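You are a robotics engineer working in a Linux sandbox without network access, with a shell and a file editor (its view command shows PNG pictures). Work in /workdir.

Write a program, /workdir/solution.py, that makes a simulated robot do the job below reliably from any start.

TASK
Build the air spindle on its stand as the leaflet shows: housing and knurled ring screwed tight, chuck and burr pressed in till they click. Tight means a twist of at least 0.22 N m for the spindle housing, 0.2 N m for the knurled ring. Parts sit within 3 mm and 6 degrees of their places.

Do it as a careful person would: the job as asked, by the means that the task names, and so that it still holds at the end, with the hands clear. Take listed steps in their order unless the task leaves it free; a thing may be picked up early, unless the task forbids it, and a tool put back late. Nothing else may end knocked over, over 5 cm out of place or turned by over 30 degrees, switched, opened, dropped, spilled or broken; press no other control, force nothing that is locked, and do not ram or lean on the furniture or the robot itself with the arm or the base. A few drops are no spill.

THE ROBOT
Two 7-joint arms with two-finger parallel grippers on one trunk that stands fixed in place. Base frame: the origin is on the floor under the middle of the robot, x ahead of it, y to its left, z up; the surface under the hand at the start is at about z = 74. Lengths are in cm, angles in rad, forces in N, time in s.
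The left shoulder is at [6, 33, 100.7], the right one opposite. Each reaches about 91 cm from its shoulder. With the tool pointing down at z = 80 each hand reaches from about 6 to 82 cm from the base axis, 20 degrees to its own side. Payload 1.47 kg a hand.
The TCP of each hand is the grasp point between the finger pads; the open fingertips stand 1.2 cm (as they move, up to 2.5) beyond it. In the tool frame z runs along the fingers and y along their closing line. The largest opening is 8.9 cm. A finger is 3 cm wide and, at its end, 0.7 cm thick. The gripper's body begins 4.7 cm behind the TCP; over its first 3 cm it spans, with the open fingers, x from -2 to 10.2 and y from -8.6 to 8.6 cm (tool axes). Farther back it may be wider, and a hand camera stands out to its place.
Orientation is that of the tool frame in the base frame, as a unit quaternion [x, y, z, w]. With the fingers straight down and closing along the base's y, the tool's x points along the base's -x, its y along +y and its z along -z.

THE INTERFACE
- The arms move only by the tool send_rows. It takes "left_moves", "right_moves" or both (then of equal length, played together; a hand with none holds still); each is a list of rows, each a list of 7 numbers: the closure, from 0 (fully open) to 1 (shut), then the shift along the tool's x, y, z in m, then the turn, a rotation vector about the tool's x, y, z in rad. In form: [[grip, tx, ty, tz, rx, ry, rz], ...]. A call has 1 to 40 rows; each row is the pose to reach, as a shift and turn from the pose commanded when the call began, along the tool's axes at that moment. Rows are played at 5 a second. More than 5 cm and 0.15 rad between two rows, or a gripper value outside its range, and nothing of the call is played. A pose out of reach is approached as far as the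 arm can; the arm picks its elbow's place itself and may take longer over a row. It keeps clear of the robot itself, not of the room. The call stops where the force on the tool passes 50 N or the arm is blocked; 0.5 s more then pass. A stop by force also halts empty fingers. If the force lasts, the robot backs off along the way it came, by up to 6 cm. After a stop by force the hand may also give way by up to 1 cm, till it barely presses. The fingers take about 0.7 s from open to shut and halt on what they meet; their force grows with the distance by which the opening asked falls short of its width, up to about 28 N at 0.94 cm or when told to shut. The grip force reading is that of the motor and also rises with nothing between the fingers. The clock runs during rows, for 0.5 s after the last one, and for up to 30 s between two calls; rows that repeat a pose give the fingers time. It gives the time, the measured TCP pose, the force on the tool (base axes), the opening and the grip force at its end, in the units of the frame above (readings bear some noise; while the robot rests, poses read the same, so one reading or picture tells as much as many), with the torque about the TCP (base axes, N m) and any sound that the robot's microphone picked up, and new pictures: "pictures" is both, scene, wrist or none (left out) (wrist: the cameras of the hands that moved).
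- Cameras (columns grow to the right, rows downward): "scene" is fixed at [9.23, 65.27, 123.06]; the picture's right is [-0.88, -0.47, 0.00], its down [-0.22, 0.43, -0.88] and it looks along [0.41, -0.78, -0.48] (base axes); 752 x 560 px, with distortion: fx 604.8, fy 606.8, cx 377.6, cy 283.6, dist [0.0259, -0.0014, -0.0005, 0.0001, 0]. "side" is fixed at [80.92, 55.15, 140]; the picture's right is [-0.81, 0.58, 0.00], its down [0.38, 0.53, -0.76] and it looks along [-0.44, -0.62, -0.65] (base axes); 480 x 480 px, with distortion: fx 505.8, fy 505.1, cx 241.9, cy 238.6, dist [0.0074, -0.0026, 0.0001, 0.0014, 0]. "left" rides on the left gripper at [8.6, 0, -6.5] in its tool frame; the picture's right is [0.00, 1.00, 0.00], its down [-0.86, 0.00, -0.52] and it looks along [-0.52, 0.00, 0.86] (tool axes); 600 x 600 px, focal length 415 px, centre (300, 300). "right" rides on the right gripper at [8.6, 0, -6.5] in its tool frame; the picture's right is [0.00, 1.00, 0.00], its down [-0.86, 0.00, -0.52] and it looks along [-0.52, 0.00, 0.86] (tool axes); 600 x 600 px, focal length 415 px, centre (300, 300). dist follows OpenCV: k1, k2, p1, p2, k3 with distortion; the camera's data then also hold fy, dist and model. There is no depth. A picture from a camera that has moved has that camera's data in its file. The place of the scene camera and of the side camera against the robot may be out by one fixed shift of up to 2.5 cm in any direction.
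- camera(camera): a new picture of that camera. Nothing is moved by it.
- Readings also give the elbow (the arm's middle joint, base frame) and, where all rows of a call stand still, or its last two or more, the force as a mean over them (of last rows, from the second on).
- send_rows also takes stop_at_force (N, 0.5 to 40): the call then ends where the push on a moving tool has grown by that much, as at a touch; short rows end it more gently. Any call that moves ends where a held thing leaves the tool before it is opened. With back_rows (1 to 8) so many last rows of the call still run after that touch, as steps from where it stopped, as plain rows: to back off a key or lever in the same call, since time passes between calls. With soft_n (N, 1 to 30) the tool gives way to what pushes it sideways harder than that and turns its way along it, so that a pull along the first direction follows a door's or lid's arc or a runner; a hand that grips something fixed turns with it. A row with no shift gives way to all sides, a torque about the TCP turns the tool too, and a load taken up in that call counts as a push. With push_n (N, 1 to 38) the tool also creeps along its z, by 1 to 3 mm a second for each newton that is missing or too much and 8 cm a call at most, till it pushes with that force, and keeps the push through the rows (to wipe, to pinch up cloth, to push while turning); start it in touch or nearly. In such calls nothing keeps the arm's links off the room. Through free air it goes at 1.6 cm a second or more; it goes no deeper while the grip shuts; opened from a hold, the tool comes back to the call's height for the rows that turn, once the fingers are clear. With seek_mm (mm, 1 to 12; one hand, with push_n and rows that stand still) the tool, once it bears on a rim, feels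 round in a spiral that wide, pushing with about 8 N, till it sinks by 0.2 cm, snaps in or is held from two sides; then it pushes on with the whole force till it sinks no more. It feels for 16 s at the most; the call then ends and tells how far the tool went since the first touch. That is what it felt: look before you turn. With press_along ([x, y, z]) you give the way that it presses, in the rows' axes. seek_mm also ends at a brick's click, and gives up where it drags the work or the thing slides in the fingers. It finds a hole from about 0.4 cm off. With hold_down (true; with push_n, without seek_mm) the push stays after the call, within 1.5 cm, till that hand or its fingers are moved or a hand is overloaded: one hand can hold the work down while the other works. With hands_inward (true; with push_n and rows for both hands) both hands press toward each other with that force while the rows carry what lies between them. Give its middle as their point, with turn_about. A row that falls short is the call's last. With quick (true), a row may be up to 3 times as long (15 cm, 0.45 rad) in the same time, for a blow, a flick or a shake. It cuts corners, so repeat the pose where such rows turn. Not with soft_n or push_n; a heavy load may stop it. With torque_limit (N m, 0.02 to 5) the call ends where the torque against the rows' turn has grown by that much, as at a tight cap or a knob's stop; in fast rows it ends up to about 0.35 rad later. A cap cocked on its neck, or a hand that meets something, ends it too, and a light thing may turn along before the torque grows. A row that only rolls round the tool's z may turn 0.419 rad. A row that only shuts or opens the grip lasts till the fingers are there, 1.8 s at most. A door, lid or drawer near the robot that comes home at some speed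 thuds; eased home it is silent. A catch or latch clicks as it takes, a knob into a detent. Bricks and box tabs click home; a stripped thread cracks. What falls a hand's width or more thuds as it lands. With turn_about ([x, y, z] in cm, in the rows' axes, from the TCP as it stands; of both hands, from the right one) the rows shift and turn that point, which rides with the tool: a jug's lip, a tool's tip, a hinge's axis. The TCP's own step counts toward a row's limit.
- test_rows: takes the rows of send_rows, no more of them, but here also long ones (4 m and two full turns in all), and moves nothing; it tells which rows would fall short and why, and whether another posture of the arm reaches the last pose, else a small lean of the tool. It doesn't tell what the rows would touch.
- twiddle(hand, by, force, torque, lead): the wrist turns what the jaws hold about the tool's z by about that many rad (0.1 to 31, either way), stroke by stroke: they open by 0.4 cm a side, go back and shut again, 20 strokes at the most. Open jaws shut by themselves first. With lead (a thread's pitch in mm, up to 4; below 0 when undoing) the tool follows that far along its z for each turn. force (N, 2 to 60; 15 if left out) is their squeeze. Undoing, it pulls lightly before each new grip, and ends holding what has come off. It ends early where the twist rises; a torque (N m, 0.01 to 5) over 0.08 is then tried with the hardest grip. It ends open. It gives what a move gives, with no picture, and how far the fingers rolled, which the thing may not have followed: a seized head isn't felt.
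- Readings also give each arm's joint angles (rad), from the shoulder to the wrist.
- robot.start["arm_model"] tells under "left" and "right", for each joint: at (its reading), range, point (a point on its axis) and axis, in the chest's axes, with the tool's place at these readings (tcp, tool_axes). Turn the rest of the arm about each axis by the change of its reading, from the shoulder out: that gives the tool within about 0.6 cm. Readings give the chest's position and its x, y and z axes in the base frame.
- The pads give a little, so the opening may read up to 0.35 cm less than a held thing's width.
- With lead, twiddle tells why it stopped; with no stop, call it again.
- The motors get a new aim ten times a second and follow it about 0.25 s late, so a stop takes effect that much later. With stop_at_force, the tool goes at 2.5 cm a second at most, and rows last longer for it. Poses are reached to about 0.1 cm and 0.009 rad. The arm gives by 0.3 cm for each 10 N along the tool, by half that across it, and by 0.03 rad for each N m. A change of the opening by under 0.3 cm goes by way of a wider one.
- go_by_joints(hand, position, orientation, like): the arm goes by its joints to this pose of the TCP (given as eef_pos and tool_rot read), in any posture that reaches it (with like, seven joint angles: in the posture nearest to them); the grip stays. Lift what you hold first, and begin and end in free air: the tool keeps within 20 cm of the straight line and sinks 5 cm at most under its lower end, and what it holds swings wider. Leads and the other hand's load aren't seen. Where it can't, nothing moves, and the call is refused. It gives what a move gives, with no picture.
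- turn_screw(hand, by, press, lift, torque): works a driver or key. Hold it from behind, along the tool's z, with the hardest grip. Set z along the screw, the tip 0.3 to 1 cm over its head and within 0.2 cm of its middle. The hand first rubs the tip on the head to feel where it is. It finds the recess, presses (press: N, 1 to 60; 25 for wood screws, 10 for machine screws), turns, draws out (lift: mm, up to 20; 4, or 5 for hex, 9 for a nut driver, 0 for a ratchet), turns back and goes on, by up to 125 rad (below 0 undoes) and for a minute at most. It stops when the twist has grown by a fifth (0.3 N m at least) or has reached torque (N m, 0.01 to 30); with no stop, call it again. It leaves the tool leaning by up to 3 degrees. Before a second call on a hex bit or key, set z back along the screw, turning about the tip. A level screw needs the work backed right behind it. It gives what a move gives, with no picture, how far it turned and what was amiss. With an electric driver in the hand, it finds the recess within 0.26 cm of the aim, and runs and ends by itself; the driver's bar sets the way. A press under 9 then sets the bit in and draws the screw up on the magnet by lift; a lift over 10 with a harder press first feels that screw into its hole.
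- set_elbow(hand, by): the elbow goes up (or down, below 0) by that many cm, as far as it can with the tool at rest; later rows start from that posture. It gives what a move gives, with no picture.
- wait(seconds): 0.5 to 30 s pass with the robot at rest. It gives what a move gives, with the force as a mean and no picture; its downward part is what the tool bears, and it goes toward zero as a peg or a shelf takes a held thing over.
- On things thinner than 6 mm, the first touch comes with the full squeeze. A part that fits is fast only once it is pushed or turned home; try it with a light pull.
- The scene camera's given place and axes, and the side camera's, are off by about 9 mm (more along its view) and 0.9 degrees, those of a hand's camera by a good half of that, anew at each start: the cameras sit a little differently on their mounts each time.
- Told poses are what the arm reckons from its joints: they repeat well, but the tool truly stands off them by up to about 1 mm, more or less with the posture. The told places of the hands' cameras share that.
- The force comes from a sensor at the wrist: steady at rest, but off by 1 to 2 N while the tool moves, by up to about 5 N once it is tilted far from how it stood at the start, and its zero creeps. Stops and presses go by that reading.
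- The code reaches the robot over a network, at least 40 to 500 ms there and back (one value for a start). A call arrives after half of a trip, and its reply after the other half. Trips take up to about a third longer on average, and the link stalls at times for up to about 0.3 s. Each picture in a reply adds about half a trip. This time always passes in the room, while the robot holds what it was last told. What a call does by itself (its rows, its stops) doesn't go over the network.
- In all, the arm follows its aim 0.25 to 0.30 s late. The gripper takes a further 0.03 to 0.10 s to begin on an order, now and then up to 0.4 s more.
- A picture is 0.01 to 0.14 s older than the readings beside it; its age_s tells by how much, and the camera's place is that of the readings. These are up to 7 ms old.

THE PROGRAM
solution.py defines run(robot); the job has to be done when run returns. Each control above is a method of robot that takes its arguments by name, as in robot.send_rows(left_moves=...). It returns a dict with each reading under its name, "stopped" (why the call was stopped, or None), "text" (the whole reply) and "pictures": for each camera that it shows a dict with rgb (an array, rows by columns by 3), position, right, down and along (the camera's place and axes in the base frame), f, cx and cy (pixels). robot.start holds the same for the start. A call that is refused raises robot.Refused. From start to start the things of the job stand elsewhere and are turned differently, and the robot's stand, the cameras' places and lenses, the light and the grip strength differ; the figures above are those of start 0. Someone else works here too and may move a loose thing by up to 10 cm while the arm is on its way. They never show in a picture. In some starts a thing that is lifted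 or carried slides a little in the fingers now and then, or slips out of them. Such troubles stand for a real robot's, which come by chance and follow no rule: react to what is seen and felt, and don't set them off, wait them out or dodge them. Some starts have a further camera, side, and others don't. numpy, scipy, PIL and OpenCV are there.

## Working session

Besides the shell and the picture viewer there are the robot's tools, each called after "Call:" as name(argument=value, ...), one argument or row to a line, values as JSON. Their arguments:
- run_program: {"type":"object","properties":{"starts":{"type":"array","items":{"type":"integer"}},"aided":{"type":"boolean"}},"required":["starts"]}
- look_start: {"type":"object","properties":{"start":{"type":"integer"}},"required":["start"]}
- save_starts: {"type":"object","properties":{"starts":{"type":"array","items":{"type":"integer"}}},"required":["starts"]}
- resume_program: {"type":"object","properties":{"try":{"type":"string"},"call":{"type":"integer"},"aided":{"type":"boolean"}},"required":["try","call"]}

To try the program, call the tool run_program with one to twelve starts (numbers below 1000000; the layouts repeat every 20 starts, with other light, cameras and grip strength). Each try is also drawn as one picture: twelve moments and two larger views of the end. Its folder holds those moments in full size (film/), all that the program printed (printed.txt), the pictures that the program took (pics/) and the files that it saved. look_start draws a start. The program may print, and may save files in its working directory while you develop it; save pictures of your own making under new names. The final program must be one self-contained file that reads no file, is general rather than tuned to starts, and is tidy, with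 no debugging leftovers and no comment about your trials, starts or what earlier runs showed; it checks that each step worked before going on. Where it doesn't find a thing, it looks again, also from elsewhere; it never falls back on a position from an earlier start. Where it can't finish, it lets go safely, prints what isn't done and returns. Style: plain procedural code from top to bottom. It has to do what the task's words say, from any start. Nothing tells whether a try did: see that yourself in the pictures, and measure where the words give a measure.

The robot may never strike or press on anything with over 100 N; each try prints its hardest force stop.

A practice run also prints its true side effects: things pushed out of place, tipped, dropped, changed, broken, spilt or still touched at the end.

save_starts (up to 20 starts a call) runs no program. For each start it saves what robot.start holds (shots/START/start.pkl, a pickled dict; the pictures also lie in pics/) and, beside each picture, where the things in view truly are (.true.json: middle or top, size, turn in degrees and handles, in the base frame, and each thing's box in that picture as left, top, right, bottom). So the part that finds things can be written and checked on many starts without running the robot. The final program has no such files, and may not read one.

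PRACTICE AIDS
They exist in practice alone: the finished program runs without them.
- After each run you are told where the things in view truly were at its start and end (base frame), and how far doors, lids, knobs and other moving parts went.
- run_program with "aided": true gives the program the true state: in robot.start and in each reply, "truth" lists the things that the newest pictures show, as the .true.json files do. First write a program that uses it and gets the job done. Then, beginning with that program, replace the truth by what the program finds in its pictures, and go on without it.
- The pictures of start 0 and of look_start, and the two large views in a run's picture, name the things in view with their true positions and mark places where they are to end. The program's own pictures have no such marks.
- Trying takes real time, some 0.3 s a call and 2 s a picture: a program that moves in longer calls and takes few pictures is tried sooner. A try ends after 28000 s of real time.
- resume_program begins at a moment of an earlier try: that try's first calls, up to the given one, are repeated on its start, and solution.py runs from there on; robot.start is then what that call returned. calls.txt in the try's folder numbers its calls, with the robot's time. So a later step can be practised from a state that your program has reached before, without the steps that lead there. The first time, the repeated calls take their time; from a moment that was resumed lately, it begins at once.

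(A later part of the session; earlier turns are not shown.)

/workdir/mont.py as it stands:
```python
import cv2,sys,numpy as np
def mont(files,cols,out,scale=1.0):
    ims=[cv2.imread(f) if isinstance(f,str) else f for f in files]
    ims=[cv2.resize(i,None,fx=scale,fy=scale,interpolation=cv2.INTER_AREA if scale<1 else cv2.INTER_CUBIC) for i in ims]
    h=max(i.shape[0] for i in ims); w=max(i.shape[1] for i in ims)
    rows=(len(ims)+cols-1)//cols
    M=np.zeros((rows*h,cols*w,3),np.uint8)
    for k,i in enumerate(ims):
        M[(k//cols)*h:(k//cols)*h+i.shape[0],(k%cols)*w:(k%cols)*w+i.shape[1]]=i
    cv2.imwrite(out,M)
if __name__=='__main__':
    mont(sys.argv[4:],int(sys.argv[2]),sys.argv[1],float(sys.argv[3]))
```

Call:
run_program(
  starts=[1,2,3,4,5,7,8,9,10,15,18,19],
  aided=true,
)

```text
start 1: the program ran to its end; ended at 39 s after 15 calls; force stops 0; side effects: none; picture: runs/006_start1/film.png
truly, at the start (base frame, cm): float piston middle [48.1, 5.4, 76.2], turned -22.0 degrees; fibre vane middle [38.5, -5.6, 76.7], turned 0.0 degrees; float piston middle [57.2, 5.4, 75.0], turned 58.0 degrees; fibre vane middle [38.5, -9.2, 76.7], turned 0.0 degrees; float piston middle [33.6, 14.8, 76.1], turned -37.0 degrees; fibre vane middle [38.5, -12.8, 76.7], turned 0.0 degrees; float piston middle [31.5, 31.9, 75.0], turned 168.0 degrees; fibre vane middle [38.5, -16.4, 76.7], turned 0.0 degrees; bronze end plate middle [60.6, 36.7, 75.4], turned 39.0 degrees; red end plate middle [35.1, 13.9, 74.5], turned 81.0 degrees; ball bearing middle [61.3, 27.5, 74.4], turned -54.0 degrees; ball bearing middle [45.3, 25.2, 74.4], turned 66.0 degrees; slotted rotor middle [53.3, -28.1, 77.7], turned -112.0 degrees; motor liner middle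 [63.0, 8.4, 76.3], turned -46.0 degrees; spindle nose middle [57.9, -21.0, 77.3], turned -138.0 degrees; rubber bellows middle [46.2, -18.3, 75.2], turned -31.0 degrees
truly, at the end (base frame, cm): float piston middle [48.1, 5.4, 76.2], turned -22.0 degrees; fibre vane middle [38.5, -5.6, 76.7], turned 0.0 degrees; float piston middle [57.2, 5.4, 75.0], turned 58.0 degrees; fibre vane middle [38.5, -9.2, 76.7], turned 0.0 degrees; float piston middle [33.6, 14.8, 76.1], turned -37.0 degrees; fibre vane middle [38.5, -12.8, 76.7], turned 0.0 degrees; float piston middle [31.5, 31.9, 75.0], turned 168.0 degrees; fibre vane middle [38.5, -16.4, 76.7], turned 0.0 degrees; bronze end plate middle [60.6, 36.7, 75.4], turned 39.0 degrees; red end plate middle [35.1, 13.9, 74.5], turned 81.0 degrees; ball bearing middle [61.3, 27.5, 74.4], turned -54.0 degrees; ball bearing middle [45.3, 25.2, 74.4], turned 66.0 degrees; slotted rotor middle [53.3, -28.1, 77.7], turned -112.0 degrees; motor liner middle [63.0, 8.4, 76.3], turned -46.0 degrees; spindle nose middle [57.9, -21.0, 77.3], turned -138.0 degrees; rubber bellows middle [46.2, -18.3, 75.2], turned -31.0 degrees
0 18 ['burr']

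start 2: the program ran to its end; ended at 44 s after 15 calls; force stops 0; side effects: none; picture: runs/006_start2/film.png
truly, at the start (base frame, cm): float piston middle [56.9, 42.1, 75.0], turned 152.0 degrees; fibre vane middle [43.5, -10.6, 76.7], turned 0.0 degrees; float piston middle [58.7, 0.4, 76.2], turned -91.0 degrees; fibre vane middle [43.5, -14.2, 76.7], turned 0.0 degrees; float piston middle [45.6, 13.2, 75.0], turned -176.0 degrees; fibre vane middle [43.5, -17.8, 76.7], turned 0.0 degrees; float piston middle [50.0, 21.7, 75.0], turned -18.0 degrees; fibre vane middle [43.5, -21.4, 76.7], turned 0.0 degrees; bronze end plate middle [47.4, 1.3, 75.4], turned 68.0 degrees; red end plate middle [67.9, -0.7, 74.5], turned -30.0 degrees; ball bearing middle [69.6, 40.3, 74.4], turned 57.0 degrees; ball bearing middle [50.0, 32.1, 74.4], turned 78.0 degrees; slotted rotor middle [54.6, 15.0, 75.7], turned -180.0 degrees; motor liner middle [59.8, 17.0, 76.3], turned -132.0 degrees; spindle nose middle [40.4, 6.2, 77.3], turned 9.0 degrees; rubber bellows middle [50.7, -15.8, 75.2], turned 128.0 degrees
truly, at the end (base frame, cm): float piston middle [56.9, 42.1, 75.0], turned 152.0 degrees; fibre vane middle [43.5, -10.6, 76.7], turned 0.0 degrees; float piston middle [58.7, 0.4, 76.2], turned -91.0 degrees; fibre vane middle [43.5, -14.2, 76.7], turned 0.0 degrees; float piston middle [45.6, 13.2, 75.0], turned -176.0 degrees; fibre vane middle [43.5, -17.8, 76.7], turned 0.0 degrees; float piston middle [50.0, 21.7, 75.0], turned -18.0 degrees; fibre vane middle [43.5, -21.4, 76.7], turned 0.0 degrees; bronze end plate middle [47.4, 1.3, 75.4], turned 68.0 degrees; red end plate middle [67.9, -0.7, 74.5], turned -30.0 degrees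; ball bearing middle [69.6, 40.3, 74.4], turned 57.0 degrees; ball bearing middle [50.0, 32.1, 74.4], turned 78.0 degrees; slotted rotor middle [54.6, 15.0, 75.7], turned -180.0 degrees; motor liner middle [59.8, 17.0, 76.3], turned -132.0 degrees; spindle nose middle [40.4, 6.2, 77.3], turned 9.0 degrees; rubber bellows middle [50.7, -15.8, 75.2], turned 128.0 degrees
0 17 ['rotor']

start 3: the program ran to its end; ended at 41 s after 15 calls; force stops 0; side effects: none; picture: runs/006_start3/film.png
truly, at the start (base frame, cm): float piston middle [73.8, 7.1, 75.0], turned -63.0 degrees; fibre vane middle [43.5, -20.6, 76.7], turned 0.0 degrees; float piston middle [49.2, -3.7, 74.4], turned -116.0 degrees; fibre vane middle [43.5, -24.2, 76.7], turned 0.0 degrees; float piston middle [46.3, -21.8, 75.0], turned 46.0 degrees; fibre vane middle [43.5, -27.8, 76.7], turned 0.0 degrees; float piston middle [49.2, 14.6, 75.0], turned 174.0 degrees; fibre vane middle [43.5, -31.4, 76.7], turned 0.0 degrees; bronze end plate middle [39.0, -1.4, 75.4], turned -131.0 degrees; red end plate middle [59.8, 5.2, 74.5], turned -5.0 degrees; ball bearing middle [52.4, 6.7, 74.4], turned -110.0 degrees; ball bearing middle [72.2, 14.9, 74.4], turned -86.0 degrees; slotted rotor middle [36.5, -24.5, 77.7], turned 126.0 degrees; motor liner middle [58.5, 18.8, 76.3], turned -94.0 degrees; spindle nose middle [58.5, -19.7, 77.3], turned 108.0 degrees; rubber bellows middle [42.9, -43.2, 75.2], turned 159.0 degrees
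truly, at the end (base frame, cm): float piston middle [73.8, 7.1, 75.0], turned -63.0 degrees; fibre vane middle [43.5, -20.6, 76.7], turned 0.0 degrees; float piston middle [49.2, -3.7, 74.4], turned -116.0 degrees; fibre vane middle [43.5, -24.2, 76.7], turned 0.0 degrees; float piston middle [46.3, -21.8, 75.0], turned 46.0 degrees; fibre vane middle [43.5, -27.8, 76.7], turned 0.0 degrees; float piston middle [49.2, 14.6, 75.0], turned 174.0 degrees; fibre vane middle [43.5, -31.4, 76.7], turned 0.0 degrees; bronze end plate middle [39.0, -1.4, 75.4], turned -131.0 degrees; red end plate middle [59.8, 5.2, 74.5], turned -5.0 degrees; ball bearing middle [52.4, 6.7, 74.4], turned -110.0 degrees; ball bearing middle [72.2, 14.9, 74.4], turned -86.0 degrees; slotted rotor middle [36.5, -24.5, 77.7], turned 126.0 degrees; motor liner middle [58.5, 18.8, 76.3], turned -94.0 degrees; spindle nose middle [58.5, -19.7, 77.3], turned 108.0 degrees; rubber bellows middle [42.9, -43.2, 75.2], turned 159.0 degrees
7 19 []

start 4: the program ran to its end; ended at 38 s after 15 calls; force stops 0; side effects: none; picture: runs/006_start4/film.png
truly, at the start (base frame, cm): float piston middle [45.4, 26.2, 75.0], turned 112.0 degrees; fibre vane middle [33.5, -20.6, 76.7], turned 0.0 degrees; float piston middle [24.5, 21.3, 75.0], turned 113.0 degrees; fibre vane middle [33.5, -24.2, 76.7], turned 0.0 degrees; float piston middle [31.2, 1.1, 75.0], turned -171.0 degrees; fibre vane middle [33.5, -27.8, 76.7], turned 0.0 degrees; float piston middle [31.2, 24.3, 75.0], turned 15.0 degrees; fibre vane middle [33.5, -31.4, 76.7], turned 0.0 degrees; bronze end plate middle [47.0, 6.8, 75.4], turned -18.0 degrees; red end plate middle [42.1, -23.5, 74.5], turned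 48.0 degrees; ball bearing middle [55.1, 1.5, 74.4], turned -172.0 degrees; ball bearing middle [39.2, 18.5, 74.4], turned -168.0 degrees; slotted rotor middle [56.3, -5.2, 77.7], turned -138.0 degrees; motor liner middle [56.7, 10.9, 76.3], turned -10.0 degrees; spindle nose middle [23.9, -21.2, 77.3], turned -23.0 degrees; rubber bellows middle [51.5, -45.7, 75.2], turned 117.0 degrees
truly, at the end (base frame, cm): float piston middle [45.4, 26.2, 75.0], turned 112.0 degrees; fibre vane middle [33.5, -20.6, 76.7], turned 0.0 degrees; float piston middle [24.5, 21.3, 75.0], turned 113.0 degrees; fibre vane middle [33.5, -24.2, 76.7], turned 0.0 degrees; float piston middle [31.2, 1.1, 75.0], turned -171.0 degrees; fibre vane middle [33.5, -27.8, 76.7], turned 0.0 degrees; float piston middle [31.2, 24.3, 75.0], turned 15.0 degrees; fibre vane middle [33.5, -31.4, 76.7], turned 0.0 degrees; bronze end plate middle [47.0, 6.8, 75.4], turned -18.0 degrees; red end plate middle [42.1, -23.5, 74.5], turned 48.0 degrees; ball bearing middle [55.1, 1.5, 74.4], turned -172.0 degrees; ball bearing middle [39.2, 18.5, 74.4], turned -168.0 degrees; slotted rotor middle [56.3, -5.2, 77.7], turned -138.0 degrees; motor liner middle [56.7, 10.9, 76.3], turned -10.0 degrees; spindle nose middle [23.9, -21.2, 77.3], turned -23.0 degrees; rubber bellows middle [51.5, -45.7, 75.2], turned 117.0 degrees
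0 19 ['burr']

start 5: the program ran to its end; ended at 39 s after 15 calls; force stops 0; side effects: none; picture: runs/006_start5/film.png
truly, at the start (base frame, cm): float piston middle [42.0, 30.7, 75.0], turned -39.0 degrees; fibre vane middle [33.5, -20.6, 76.7], turned 0.0 degrees; float piston middle [24.5, -3.2, 75.0], turned -96.0 degrees; fibre vane middle [33.5, -24.2, 76.7], turned 0.0 degrees; float piston middle [54.2, -10.0, 75.0], turned 136.0 degrees; fibre vane middle [33.5, -27.8, 76.7], turned 0.0 degrees; float piston middle [35.8, 3.8, 75.0], turned -114.0 degrees; fibre vane middle [33.5, -31.4, 76.7], turned 0.0 degrees; bronze end plate middle [30.4, -8.9, 75.4], turned -174.0 degrees; red end plate middle [59.9, -18.4, 74.5], turned -73.0 degrees; ball bearing middle [51.3, 11.4, 74.4], turned -165.0 degrees; ball bearing middle [47.4, 21.9, 74.4], turned -91.0 degrees; slotted rotor middle [58.2, -3.2, 77.7], turned 136.0 degrees; motor liner middle [44.1, 8.9, 76.3], turned 28.0 degrees; spindle nose middle [60.4, -9.4, 77.3], turned 19.0 degrees; rubber bellows middle [48.2, -18.0, 75.2], turned 54.0 degrees
truly, at the end (base frame, cm): float piston middle [42.0, 30.7, 75.0], turned -39.0 degrees; fibre vane middle [33.5, -20.6, 76.7], turned 0.0 degrees; float piston middle [24.5, -3.2, 75.0], turned -96.0 degrees; fibre vane middle [33.5, -24.2, 76.7], turned 0.0 degrees; float piston middle [54.2, -10.0, 75.0], turned 136.0 degrees; fibre vane middle [33.5, -27.8, 76.7], turned 0.0 degrees; float piston middle [35.8, 3.8, 75.0], turned -114.0 degrees; fibre vane middle [33.5, -31.4, 76.7], turned 0.0 degrees; bronze end plate middle [30.4, -8.9, 75.4], turned -174.0 degrees; red end plate middle [59.9, -18.4, 74.5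], turned -73.0 degrees; ball bearing middle [51.3, 11.4, 74.4], turned -165.0 degrees; ball bearing middle [47.4, 21.9, 74.4], turned -91.0 degrees; slotted rotor middle [58.2, -3.2, 77.7], turned 136.0 degrees; motor liner middle [44.1, 8.9, 76.3], turned 28.0 degrees; spindle nose middle [60.4, -9.4, 77.3], turned 19.0 degrees; rubber bellows middle [48.2, -18.0, 75.2], turned 54.0 degrees
7 20 []

start 7: the program ran to its end; ended at 43 s after 15 calls; force stops 0; side effects: none; picture: runs/006_start7/film.png
truly, at the start (base frame, cm): float piston middle [56.4, 3.1, 75.0], turned -166.0 degrees; fibre vane middle [38.5, -20.6, 76.7], turned 0.0 degrees; float piston middle [57.8, 11.0, 75.0], turned -130.0 degrees; fibre vane middle [38.5, -24.2, 76.7], turned 0.0 degrees; float piston middle [60.7, 18.2, 75.0], turned -131.0 degrees; fibre vane middle [38.5, -27.8, 76.7], turned 0.0 degrees; float piston middle [31.5, -7.3, 75.0], turned -51.0 degrees; fibre vane middle [38.5, -31.4, 76.7], turned 0.0 degrees; bronze end plate middle [39.7, -3.4, 75.4], turned -5.0 degrees; red end plate middle [65.8, -24.5, 74.5], turned -90.0 degrees; ball bearing middle [37.8, -12.7, 74.4], turned -95.0 degrees; ball bearing middle [58.1, 29.6, 74.4], turned -47.0 degrees; slotted rotor middle [43.3, -26.4, 77.7], turned -99.0 degrees; motor liner middle [32.7, 29.1, 76.3], turned -154.0 degrees; spindle nose middle [51.8, 4.3, 77.3], turned 107.0 degrees; rubber bellows middle [32.2, -23.3, 75.2], turned -107.0 degrees
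truly, at the end (base frame, cm): float piston middle [56.4, 3.1, 75.0], turned -166.0 degrees; fibre vane middle [38.5, -20.6, 76.7], turned 0.0 degrees; float piston middle [57.8, 11.0, 75.0], turned -130.0 degrees; fibre vane middle [38.5, -24.2, 76.7], turned 0.0 degrees; float piston middle [60.7, 18.2, 75.0], turned -131.0 degrees; fibre vane middle [38.5, -27.8, 76.7], turned 0.0 degrees; float piston middle [31.5, -7.3, 75.0], turned -51.0 degrees; fibre vane middle [38.5, -31.4, 76.7], turned 0.0 degrees; bronze end plate middle [39.7, -3.4, 75.4], turned -5.0 degrees; red end plate middle [65.8, -24.5, 74.5], turned -90.0 degrees; ball bearing middle [37.8, -12.7, 74.4], turned -95.0 degrees; ball bearing middle [58.1, 29.6, 74.4], turned -47.0 degrees; slotted rotor middle [43.3, -26.4, 77.7], turned -99.0 degrees; motor liner middle [32.7, 29.1, 76.3], turned -154.0 degrees; spindle nose middle [51.8, 4.3, 77.3], turned 107.0 degrees; rubber bellows middle [32.2, -23.3, 75.2], turned -107.0 degrees
7 20 []

start 8: the program ran to its end; ended at 42 s after 15 calls; force stops 0; side effects: none; picture: runs/006_start8/film.png
truly, at the start (base frame, cm): float piston middle [52.2, 31.2, 75.0], turned -24.0 degrees; fibre vane middle [43.5, -20.6, 76.7], turned 0.0 degrees; float piston middle [40.2, -9.2, 75.0], turned 98.0 degrees; fibre vane middle [43.5, -24.2, 76.7], turned 0.0 degrees; float piston middle [53.3, -2.6, 76.2], turned 125.0 degrees; fibre vane middle [43.5, -27.8, 76.7], turned 0.0 degrees; float piston middle [37.5, 0.0, 75.0], turned -58.0 degrees; fibre vane middle [43.5, -31.4, 76.7], turned 0.0 degrees; bronze end plate middle [66.5, -2.9, 75.4], turned -4.0 degrees; red end plate middle [44.0, -2.7, 74.5], turned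 -125.0 degrees; ball bearing middle [57.7, 7.7, 74.4], turned 116.0 degrees; ball bearing middle [55.6, 26.3, 74.4], turned 102.0 degrees; slotted rotor middle [62.4, -12.5, 77.7], turned -95.0 degrees; motor liner middle [38.5, 15.1, 76.3], turned 101.0 degrees; spindle nose middle [58.4, -47.0, 77.3], turned -126.0 degrees; rubber bellows middle [47.3, -42.0, 75.2], turned 7.0 degrees
truly, at the end (base frame, cm): float piston middle [52.2, 31.2, 75.0], turned -24.0 degrees; fibre vane middle [43.5, -20.6, 76.7], turned 0.0 degrees; float piston middle [40.2, -9.2, 75.0], turned 98.0 degrees; fibre vane middle [43.5, -24.2, 76.7], turned 0.0 degrees; float piston middle [53.3, -2.6, 76.2], turned 125.0 degrees; fibre vane middle [43.5, -27.8, 76.7], turned 0.0 degrees; float piston middle [37.5, 0.0, 75.0], turned -58.0 degrees; fibre vane middle [43.5, -31.4, 76.7], turned 0.0 degrees; bronze end plate middle [66.5, -2.9, 75.4], turned -4.0 degrees; red end plate middle [44.0, -2.7, 74.5], turned -125.0 degrees; ball bearing middle [57.7, 7.7, 74.4], turned 116.0 degrees; ball bearing middle [55.6, 26.3, 74.4], turned 102.0 degrees; slotted rotor middle [62.4, -12.5, 77.7], turned -95.0 degrees; motor liner middle [38.5, 15.1, 76.3], turned 101.0 degrees; spindle nose middle [58.4, -47.0, 77.3], turned -126.0 degrees; rubber bellows middle [47.3, -42.0, 75.2], turned 7.0 degrees
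0 17 []

start 9: the program ran to its end; ended at 41 s after 15 calls; force stops 0; side effects: none; picture: runs/006_start9/film.png
truly, at the start (base frame, cm): float piston middle [59.5, -6.0, 75.0], turned -171.0 degrees; fibre vane middle [38.5, -15.6, 76.7], turned 0.0 degrees; float piston middle [63.2, 20.7, 75.0], turned 3.0 degrees; fibre vane middle [38.5, -19.2, 76.7], turned 0.0 degrees; float piston middle [38.2, 7.9, 75.0], turned 146.0 degrees; fibre vane middle [38.5, -22.8, 76.7], turned 0.0 degrees; float piston middle [33.1, 22.8, 75.8], turned -85.0 degrees; fibre vane middle [38.5, -26.4, 76.7], turned 0.0 degrees; bronze end plate middle [48.2, 10.1, 75.4], turned -134.0 degrees; red end plate middle [30.8, 6.4, 74.5], turned -7.0 degrees; ball bearing middle [32.6, 23.2, 74.4], turned 78.0 degrees; ball bearing middle [52.9, 21.7, 74.4], turned 56.0 degrees; slotted rotor middle [51.0, -30.6, 77.7], turned -58.0 degrees; motor liner middle [49.6, 38.0, 76.3], turned -5.0 degrees; spindle nose middle [48.3, -16.4, 77.3], turned 71.0 degrees; rubber bellows middle [46.4, -41.3, 75.2], turned -96.0 degrees
truly, at the end (base frame, cm): float piston middle [59.5, -6.0, 75.0], turned -171.0 degrees; fibre vane middle [38.5, -15.6, 76.7], turned 0.0 degrees; float piston middle [63.2, 20.7, 75.0], turned 3.0 degrees; fibre vane middle [38.5, -19.2, 76.7], turned 0.0 degrees; float piston middle [38.2, 7.9, 75.0], turned 146.0 degrees; fibre vane middle [38.5, -22.8, 76.7], turned 0.0 degrees; float piston middle [33.1, 22.8, 75.8], turned -85.0 degrees; fibre vane middle [38.5, -26.4, 76.7], turned 0.0 degrees; bronze end plate middle [48.2, 10.1, 75.4], turned -134.0 degrees; red end plate middle [30.8, 6.4, 74.5], turned -7.0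 degrees; ball bearing middle [32.6, 23.2, 74.4], turned 78.0 degrees; ball bearing middle [52.9, 21.7, 74.4], turned 56.0 degrees; slotted rotor middle [51.0, -30.6, 77.7], turned -58.0 degrees; motor liner middle [49.6, 38.0, 76.3], turned -5.0 degrees; spindle nose middle [48.3, -16.4, 77.3], turned 71.0 degrees; rubber bellows middle [46.4, -41.3, 75.2], turned -96.0 degrees
0 20 []

start 10: the program ran to its end; ended at 46 s after 16 calls; force stops 0; side effects: none; picture: runs/006_start10/film.png
truly, at the start (base frame, cm): float piston middle [32.3, 38.7, 75.0], turned 11.0 degrees; fibre vane middle [33.5, -10.6, 76.7], turned 0.0 degrees; float piston middle [47.7, 9.2, 76.2], turned -161.0 degrees; fibre vane middle [33.5, -14.2, 76.7], turned 0.0 degrees; float piston middle [47.9, 21.8, 75.0], turned -21.0 degrees; fibre vane middle [33.5, -17.8, 76.7], turned 0.0 degrees; float piston middle [47.5, 13.5, 75.0], turned -23.0 degrees; fibre vane middle [33.5, -21.4, 76.7], turned 0.0 degrees; bronze end plate middle [26.3, 26.0, 75.4], turned -19.0 degrees; red end plate middle [57.8, 14.8, 74.5], turned 111.0 degrees; ball bearing middle [49.9, -12.8, 74.4], turned -99.0 degrees; ball bearing middle [29.3, -2.2, 74.4], turned -96.0 degrees; slotted rotor middle [36.1, -34.8, 77.7], turned -128.0 degrees; motor liner middle [52.6, -4.3, 76.3], turned -159.0 degrees; spindle nose middle [50.5, -19.2, 77.3], turned -88.0 degrees; rubber bellows middle [63.7, -13.9, 75.2], turned -86.0 degrees
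truly, at the end (base frame, cm): float piston middle [32.3, 38.7, 75.0], turned 11.0 degrees; fibre vane middle [33.5, -10.6, 76.7], turned 0.0 degrees; float piston middle [47.7, 9.2, 76.2], turned -161.0 degrees; fibre vane middle [33.5, -14.2, 76.7], turned 0.0 degrees; float piston middle [47.9, 21.8, 75.0], turned -21.0 degrees; fibre vane middle [33.5, -17.8, 76.7], turned 0.0 degrees; float piston middle [47.5, 13.5, 75.0], turned -23.0 degrees; fibre vane middle [33.5, -21.4, 76.7], turned 0.0 degrees; bronze end plate middle [26.3, 26.0, 75.4], turned -19.0 degrees; red end plate middle [57.8, 14.8, 74.5], turned 111.0 degrees; ball bearing middle [49.9, -12.8, 74.4], turned -99.0 degrees; ball bearing middle [29.3, -2.2, 74.4], turned -96.0 degrees; slotted rotor middle [36.1, -34.8, 77.7], turned -128.0 degrees; motor liner middle [52.6, -4.3, 76.3], turned -159.0 degrees; spindle nose middle [50.5, -19.2, 77.3], turned -88.0 degrees; rubber bellows middle [63.7, -13.9, 75.2], turned -86.0 degrees
0 17 []

start 15: the program ran to its end; ended at 35 s after 15 calls; force stops 0; side effects: none; picture: runs/006_start15/film.png
truly, at the start (base frame, cm): float piston middle [57.6, 24.2, 75.0], turned -131.0 degrees; fibre vane middle [53.5, -20.6, 76.7], turned 0.0 degrees; float piston middle [60.0, -16.1, 75.0], turned 56.0 degrees; fibre vane middle [53.5, -24.2, 76.7], turned 0.0 degrees; float piston middle [76.1, 7.9, 75.0], turned -27.0 degrees; fibre vane middle [53.5, -27.8, 76.7], turned 0.0 degrees; float piston middle [79.8, 5.9, 75.0], turned 18.0 degrees; fibre vane middle [53.5, -31.4, 76.7], turned 0.0 degrees; bronze end plate middle [77.0, -5.1, 75.4], turned -168.0 degrees; red end plate middle [51.9, -41.2, 74.5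], turned -165.0 degrees; ball bearing middle [61.1, 5.1, 74.4], turned -46.0 degrees; ball bearing middle [74.0, 13.3, 74.4], turned -92.0 degrees; slotted rotor middle [62.3, -22.0, 77.7], turned 131.0 degrees; motor liner middle [51.6, 1.9, 76.3], turned 150.0 degrees; spindle nose middle [81.3, -30.3, 77.3], turned 33.0 degrees; rubber bellows middle [72.7, -33.7, 75.2], turned 151.0 degrees
truly, at the end (base frame, cm): float piston middle [57.6, 24.2, 75.0], turned -131.0 degrees; fibre vane middle [53.5, -20.6, 76.7], turned 0.0 degrees; float piston middle [60.0, -16.1, 75.0], turned 56.0 degrees; fibre vane middle [53.5, -24.2, 76.7], turned 0.0 degrees; float piston middle [76.1, 7.9, 75.0], turned -27.0 degrees; fibre vane middle [53.5, -27.8, 76.7], turned 0.0 degrees; float piston middle [79.8, 5.9, 75.0], turned 18.0 degrees; fibre vane middle [53.5, -31.4, 76.7], turned 0.0 degrees; bronze end plate middle [77.0, -5.1, 75.4], turned -168.0 degrees; red end plate middle [51.9, -41.2, 74.5], turned -165.0 degrees; ball bearing middle [61.1, 5.1, 74.4], turned -46.0 degrees; ball bearing middle [74.0, 13.3, 74.4], turned -92.0 degrees; slotted rotor middle [62.3, -22.0, 77.7], turned 131.0 degrees; motor liner middle [51.6, 1.9, 76.3], turned 150.0 degrees; spindle nose middle [81.3, -30.3, 77.3], turned 33.0 degrees; rubber bellows middle [72.7, -33.7, 75.2], turned 151.0 degrees
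0 20 []

start 18: the program ran to its end; ended at 43 s after 15 calls; force stops 0; side effects: none; picture: runs/006_start18/film.png
truly, at the start (base frame, cm): float piston middle [31.4, 11.3, 75.0], turned 2.0 degrees; fibre vane middle [38.5, -20.6, 76.7], turned 0.0 degrees; float piston middle [45.1, -21.9, 75.0], turned 141.0 degrees; fibre vane middle [38.5, -24.2, 76.7], turned 0.0 degrees; float piston middle [52.2, -21.2, 75.6], turned -175.0 degrees; fibre vane middle [38.5, -27.8, 76.7], turned 0.0 degrees; float piston middle [56.9, 29.9, 75.0], turned -138.0 degrees; fibre vane middle [38.5, -31.4, 76.7], turned 0.0 degrees; bronze end plate middle [46.7, 10.0, 75.4], turned 93.0 degrees; red end plate middle [51.7, -20.8, 74.5], turned -81.0 degrees; ball bearing middle [57.9, 34.3, 74.4], turned -132.0 degrees; ball bearing middle [60.3, -1.2, 74.4], turned 64.0 degrees; slotted rotor middle [29.3, -11.9, 77.7], turned -173.0 degrees; motor liner middle [39.4, 0.3, 76.3], turned 153.0 degrees; spindle nose middle [37.1, -7.6, 77.3], turned 66.0 degrees; rubber bellows middle [58.7, -34.6, 75.2], turned 96.0 degrees
truly, at the end (base frame, cm): float piston middle [31.4, 11.3, 75.0], turned 2.0 degrees; fibre vane middle [38.5, -20.6, 76.7], turned 0.0 degrees; float piston middle [45.1, -21.9, 75.0], turned 141.0 degrees; fibre vane middle [38.5, -24.2, 76.7], turned 0.0 degrees; float piston middle [52.2, -21.2, 75.6], turned -175.0 degrees; fibre vane middle [38.5, -27.8, 76.7], turned 0.0 degrees; float piston middle [56.9, 29.9, 75.0], turned -138.0 degrees; fibre vane middle [38.5, -31.4, 76.7], turned 0.0 degrees; bronze end plate middle [46.7, 10.0, 75.4], turned 93.0 degrees; red end plate middle [51.7, -20.8, 74.5],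 turned -81.0 degrees; ball bearing middle [57.9, 34.3, 74.4], turned -132.0 degrees; ball bearing middle [60.3, -1.2, 74.4], turned 64.0 degrees; slotted rotor middle [29.3, -11.9, 77.7], turned -173.0 degrees; motor liner middle [39.4, 0.3, 76.3], turned 153.0 degrees; spindle nose middle [37.1, -7.6, 77.3], turned 66.0 degrees; rubber bellows middle [58.7, -34.6, 75.2], turned 96.0 degrees
0 20 ['burr']

start 19: the program ran to its end; ended at 37 s after 15 calls; force stops 0; side effects: none; picture: runs/006_start19/film.png
truly, at the start (base frame, cm): float piston middle [44.4, 22.6, 75.0], turned -148.0 degrees; fibre vane middle [33.5, -20.6, 76.7], turned 0.0 degrees; float piston middle [55.8, -3.6, 75.0], turned 71.0 degrees; fibre vane middle [33.5, -24.2, 76.7], turned 0.0 degrees; float piston middle [60.0, 8.8, 74.4], turned -48.0 degrees; fibre vane middle [33.5, -27.8, 76.7], turned 0.0 degrees; float piston middle [64.9, 20.8, 75.0], turned 5.0 degrees; fibre vane middle [33.5, -31.4, 76.7], turned 0.0 degrees; bronze end plate middle [32.9, -8.9, 75.4], turned 161.0 degrees; red end plate middle [36.3, -43.7, 74.5], turned 109.0 degrees; ball bearing middle [43.7, 28.4, 74.4], turned 149.0 degrees; ball bearing middle [58.3, 6.3, 74.4], turned -136.0 degrees; slotted rotor middle [48.8, -27.1, 77.7], turned -118.0 degrees; motor liner middle [51.6, 19.4, 76.3], turned 32.0 degrees; spindle nose middle [43.4, -19.1, 77.3], turned -18.0 degrees; rubber bellows middle [58.0, -13.7, 75.2], turned -55.0 degrees
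truly, at the end (base frame, cm): float piston middle [44.4, 22.6, 75.0], turned -148.0 degrees; fibre vane middle [33.5, -20.6, 76.7], turned 0.0 degrees; float piston middle [55.8, -3.6, 75.0], turned 71.0 degrees; fibre vane middle [33.5, -24.2, 76.7], turned 0.0 degrees; float piston middle [60.0, 8.8, 74.4], turned -48.0 degrees; fibre vane middle [33.5, -27.8, 76.7], turned 0.0 degrees; float piston middle [64.9, 20.8, 75.0], turned 5.0 degrees; fibre vane middle [33.5, -31.4, 76.7], turned 0.0 degrees; bronze end plate middle [32.9, -8.9, 75.4], turned 161.0 degrees; red end plate middle [36.3, -43.7, 74.5], turned 109.0 degrees; ball bearing middle [43.7, 28.4, 74.4], turned 149.0 degrees; ball bearing middle [58.3, 6.3, 74.4], turned -136.0 degrees; slotted rotor middle [48.8, -27.1, 77.7], turned -118.0 degrees; motor liner middle [51.6, 19.4, 76.3], turned 32.0 degrees; spindle nose middle [43.4, -19.1, 77.3], turned -18.0 degrees; rubber bellows middle [58.0, -13.7, 75.2], turned -55.0 degrees
7 20 []
```

```bash
cd /workdir; cat v/ps.txt; cat runs/006_start5/dbg.txt | cut -c1-600
```

```text
USER       PID %CPU %MEM    VSZ   RSS TTY      STAT START   TIME COMMAND
root         1  0.3  0.3  64976 12668 ?        S<Ll 14:04   0:09 /process_api --firecracker-init --addr 0.0.0.0:2024 --max-ws-buffer-size 32768 --bloc
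agent      446  0.0  0.1   5908  4924 ?        Ss   14:04   0:00 bash /dev/fd/3
agent     1761  0.0  0.1   7112  4228 ?        R    14:56   0:00 ps aux --sort=-rss
agent     1762  0.0  0.0   7696  3388 ?        S    14:56   0:00 head -16
agent     1763  0.0  0.0   7696  3360 ?        S    14:56   0:00 cut -c1-150
agent     1748  0.0  0.0   5780  2556 ?        S    14:54   0:00 bash /dev/fd/3
root       445  0.0  0.0   1392  1052 ?        S    14:04   0:00 line_io_tools/binary_backend --uid 1000 --gid 1000 --startup-timeout 60 --env {"AWS_C
root         2  0.0  0.0      0     0 ?        S    14:04   0:00 [kthreadd]
root         3  0.0  0.0      0     0 ?        S    14:04   0:00 [pool_workqueue_release]
root         4  0.0  0.0      0     0 ?        I<   14:04   0:00 [kworker/R-rcu_gp]
root         5  0.0  0.0      0     0 ?        I<   14:04   0:00 [kworker/R-sync_wq]
root         6  0.0  0.0      0     0 ?        I<   14:04   0:00 [kworker/R-kvfree_rcu_reclaim]
root         7  0.0  0.0      0     0 ?        I<   14:04   0:00 [kworker/R-slub_flushwq]
root         8  0.0  0.0      0     0 ?        I<   14:04   0:00 [kworker/R-netns]
               total        used        free      shared  buff/cache   available
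Mem:            3984         219        3864          13          50        3765
Swap:              0           0           0
   0.0    #1 send_ro r 16  [35.93, -45.98, 101.95] F [0.1, -0.3, 0.1] Tz 0.01 gap 8.87 
   4.2    #2 send_ro l 18  [35.64, 27.27, 102.08] F [0.0, -0.8, -0.1] Tz 0.01 gap 8.87 
   8.5    #3 pic
   8.5    #4 send_ro l 10  [53.71, 25.29, 102.18] F [-0.3, 0.0, 0.2] Tz 0.03 gap 8.87 
  11.6    #5 pic
  11.6    #6 send_ro l 11  [45.76, 4.17, 102.21] F [0.3, -0.4, -0.1] Tz -0.01 gap 8.87 
  14.8    #7 pic
  14.8    #8 send_ro l 15  [36.02, 46.01, 102.0] F [-0.4, 0.2, 0.0] Tz 0.0 gap 8.87 
  18.8    #9 send_ro r 9  [35.66, -38.87, 102.0] F [0.4, -0.2, -1.5] Tz 0.03 gap 8.87 
  21.4    #10 pic
  21.4    #11 send_ro r 10  [53.67, -36.84, 102.07] F [0.4, 0.1, -1.6] Tz 0.04 gap 8.87 
  24.4    #12 pic
  24.4    #13 send_ro r 10  [45.58, -15.95, 102.16] F [0.3, 0.2, -1.4] Tz 0.02 gap 8.87 
  27.4    #14 pic
  27.4 SNAP survey call 14 cpu 12
  27.4    #15 test_ro r 2  None F None Tz 0 gap None 
  27.4 {'stopped': None, 'text': 'right hand would fall short: row 2 (row 2: the arm is stretched; short by 52.8 cm and 0.0 rad; no clear posture reaches the last pose from here)', 'right hand would fall short': 'row 2 (row 2: the arm is stretched; short by 52.8 cm and 0.0 rad; no clear posture reaches the last pose from here)', 'truth': [{'name': 'float piston', 'centre': [42.0, 30.7, 75.0], 'size': [0.9, 0.9, 2.0], 'yaw': -39.0, 'tilt': 0, 'foot_top_z': [74.0, 76.0]}, {'name': 'fibre vane', 'centre': [33.5, -20.6, 76.7], 'size': [1.0, 0.3, 3.8], 'yaw': 0.0, 'tilt': 0, 'foot_top_z': [74.8, 78
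```

```bash
cd /workdir; ls; wc -l src/*.py dbg.py off.py
```

```text
base0.py
dbg.py
dev.py
lst.py
mont.py
off.py
pics
runs
shots
solution.py
src
start0
t1.py
t10.py
t2.py
t3.py
t4.py
t5.py
t6.py
t7.py
t8.py
t9.py
v
   14 src/00_head.py
  103 src/10_parts.py
  162 src/20_edges.py
  138 src/30_shapes.py
  273 src/40_find.py
  195 src/50_move.py
   50 src/60_survey.py
   27 dbg.py
   16 off.py
  978 total
```

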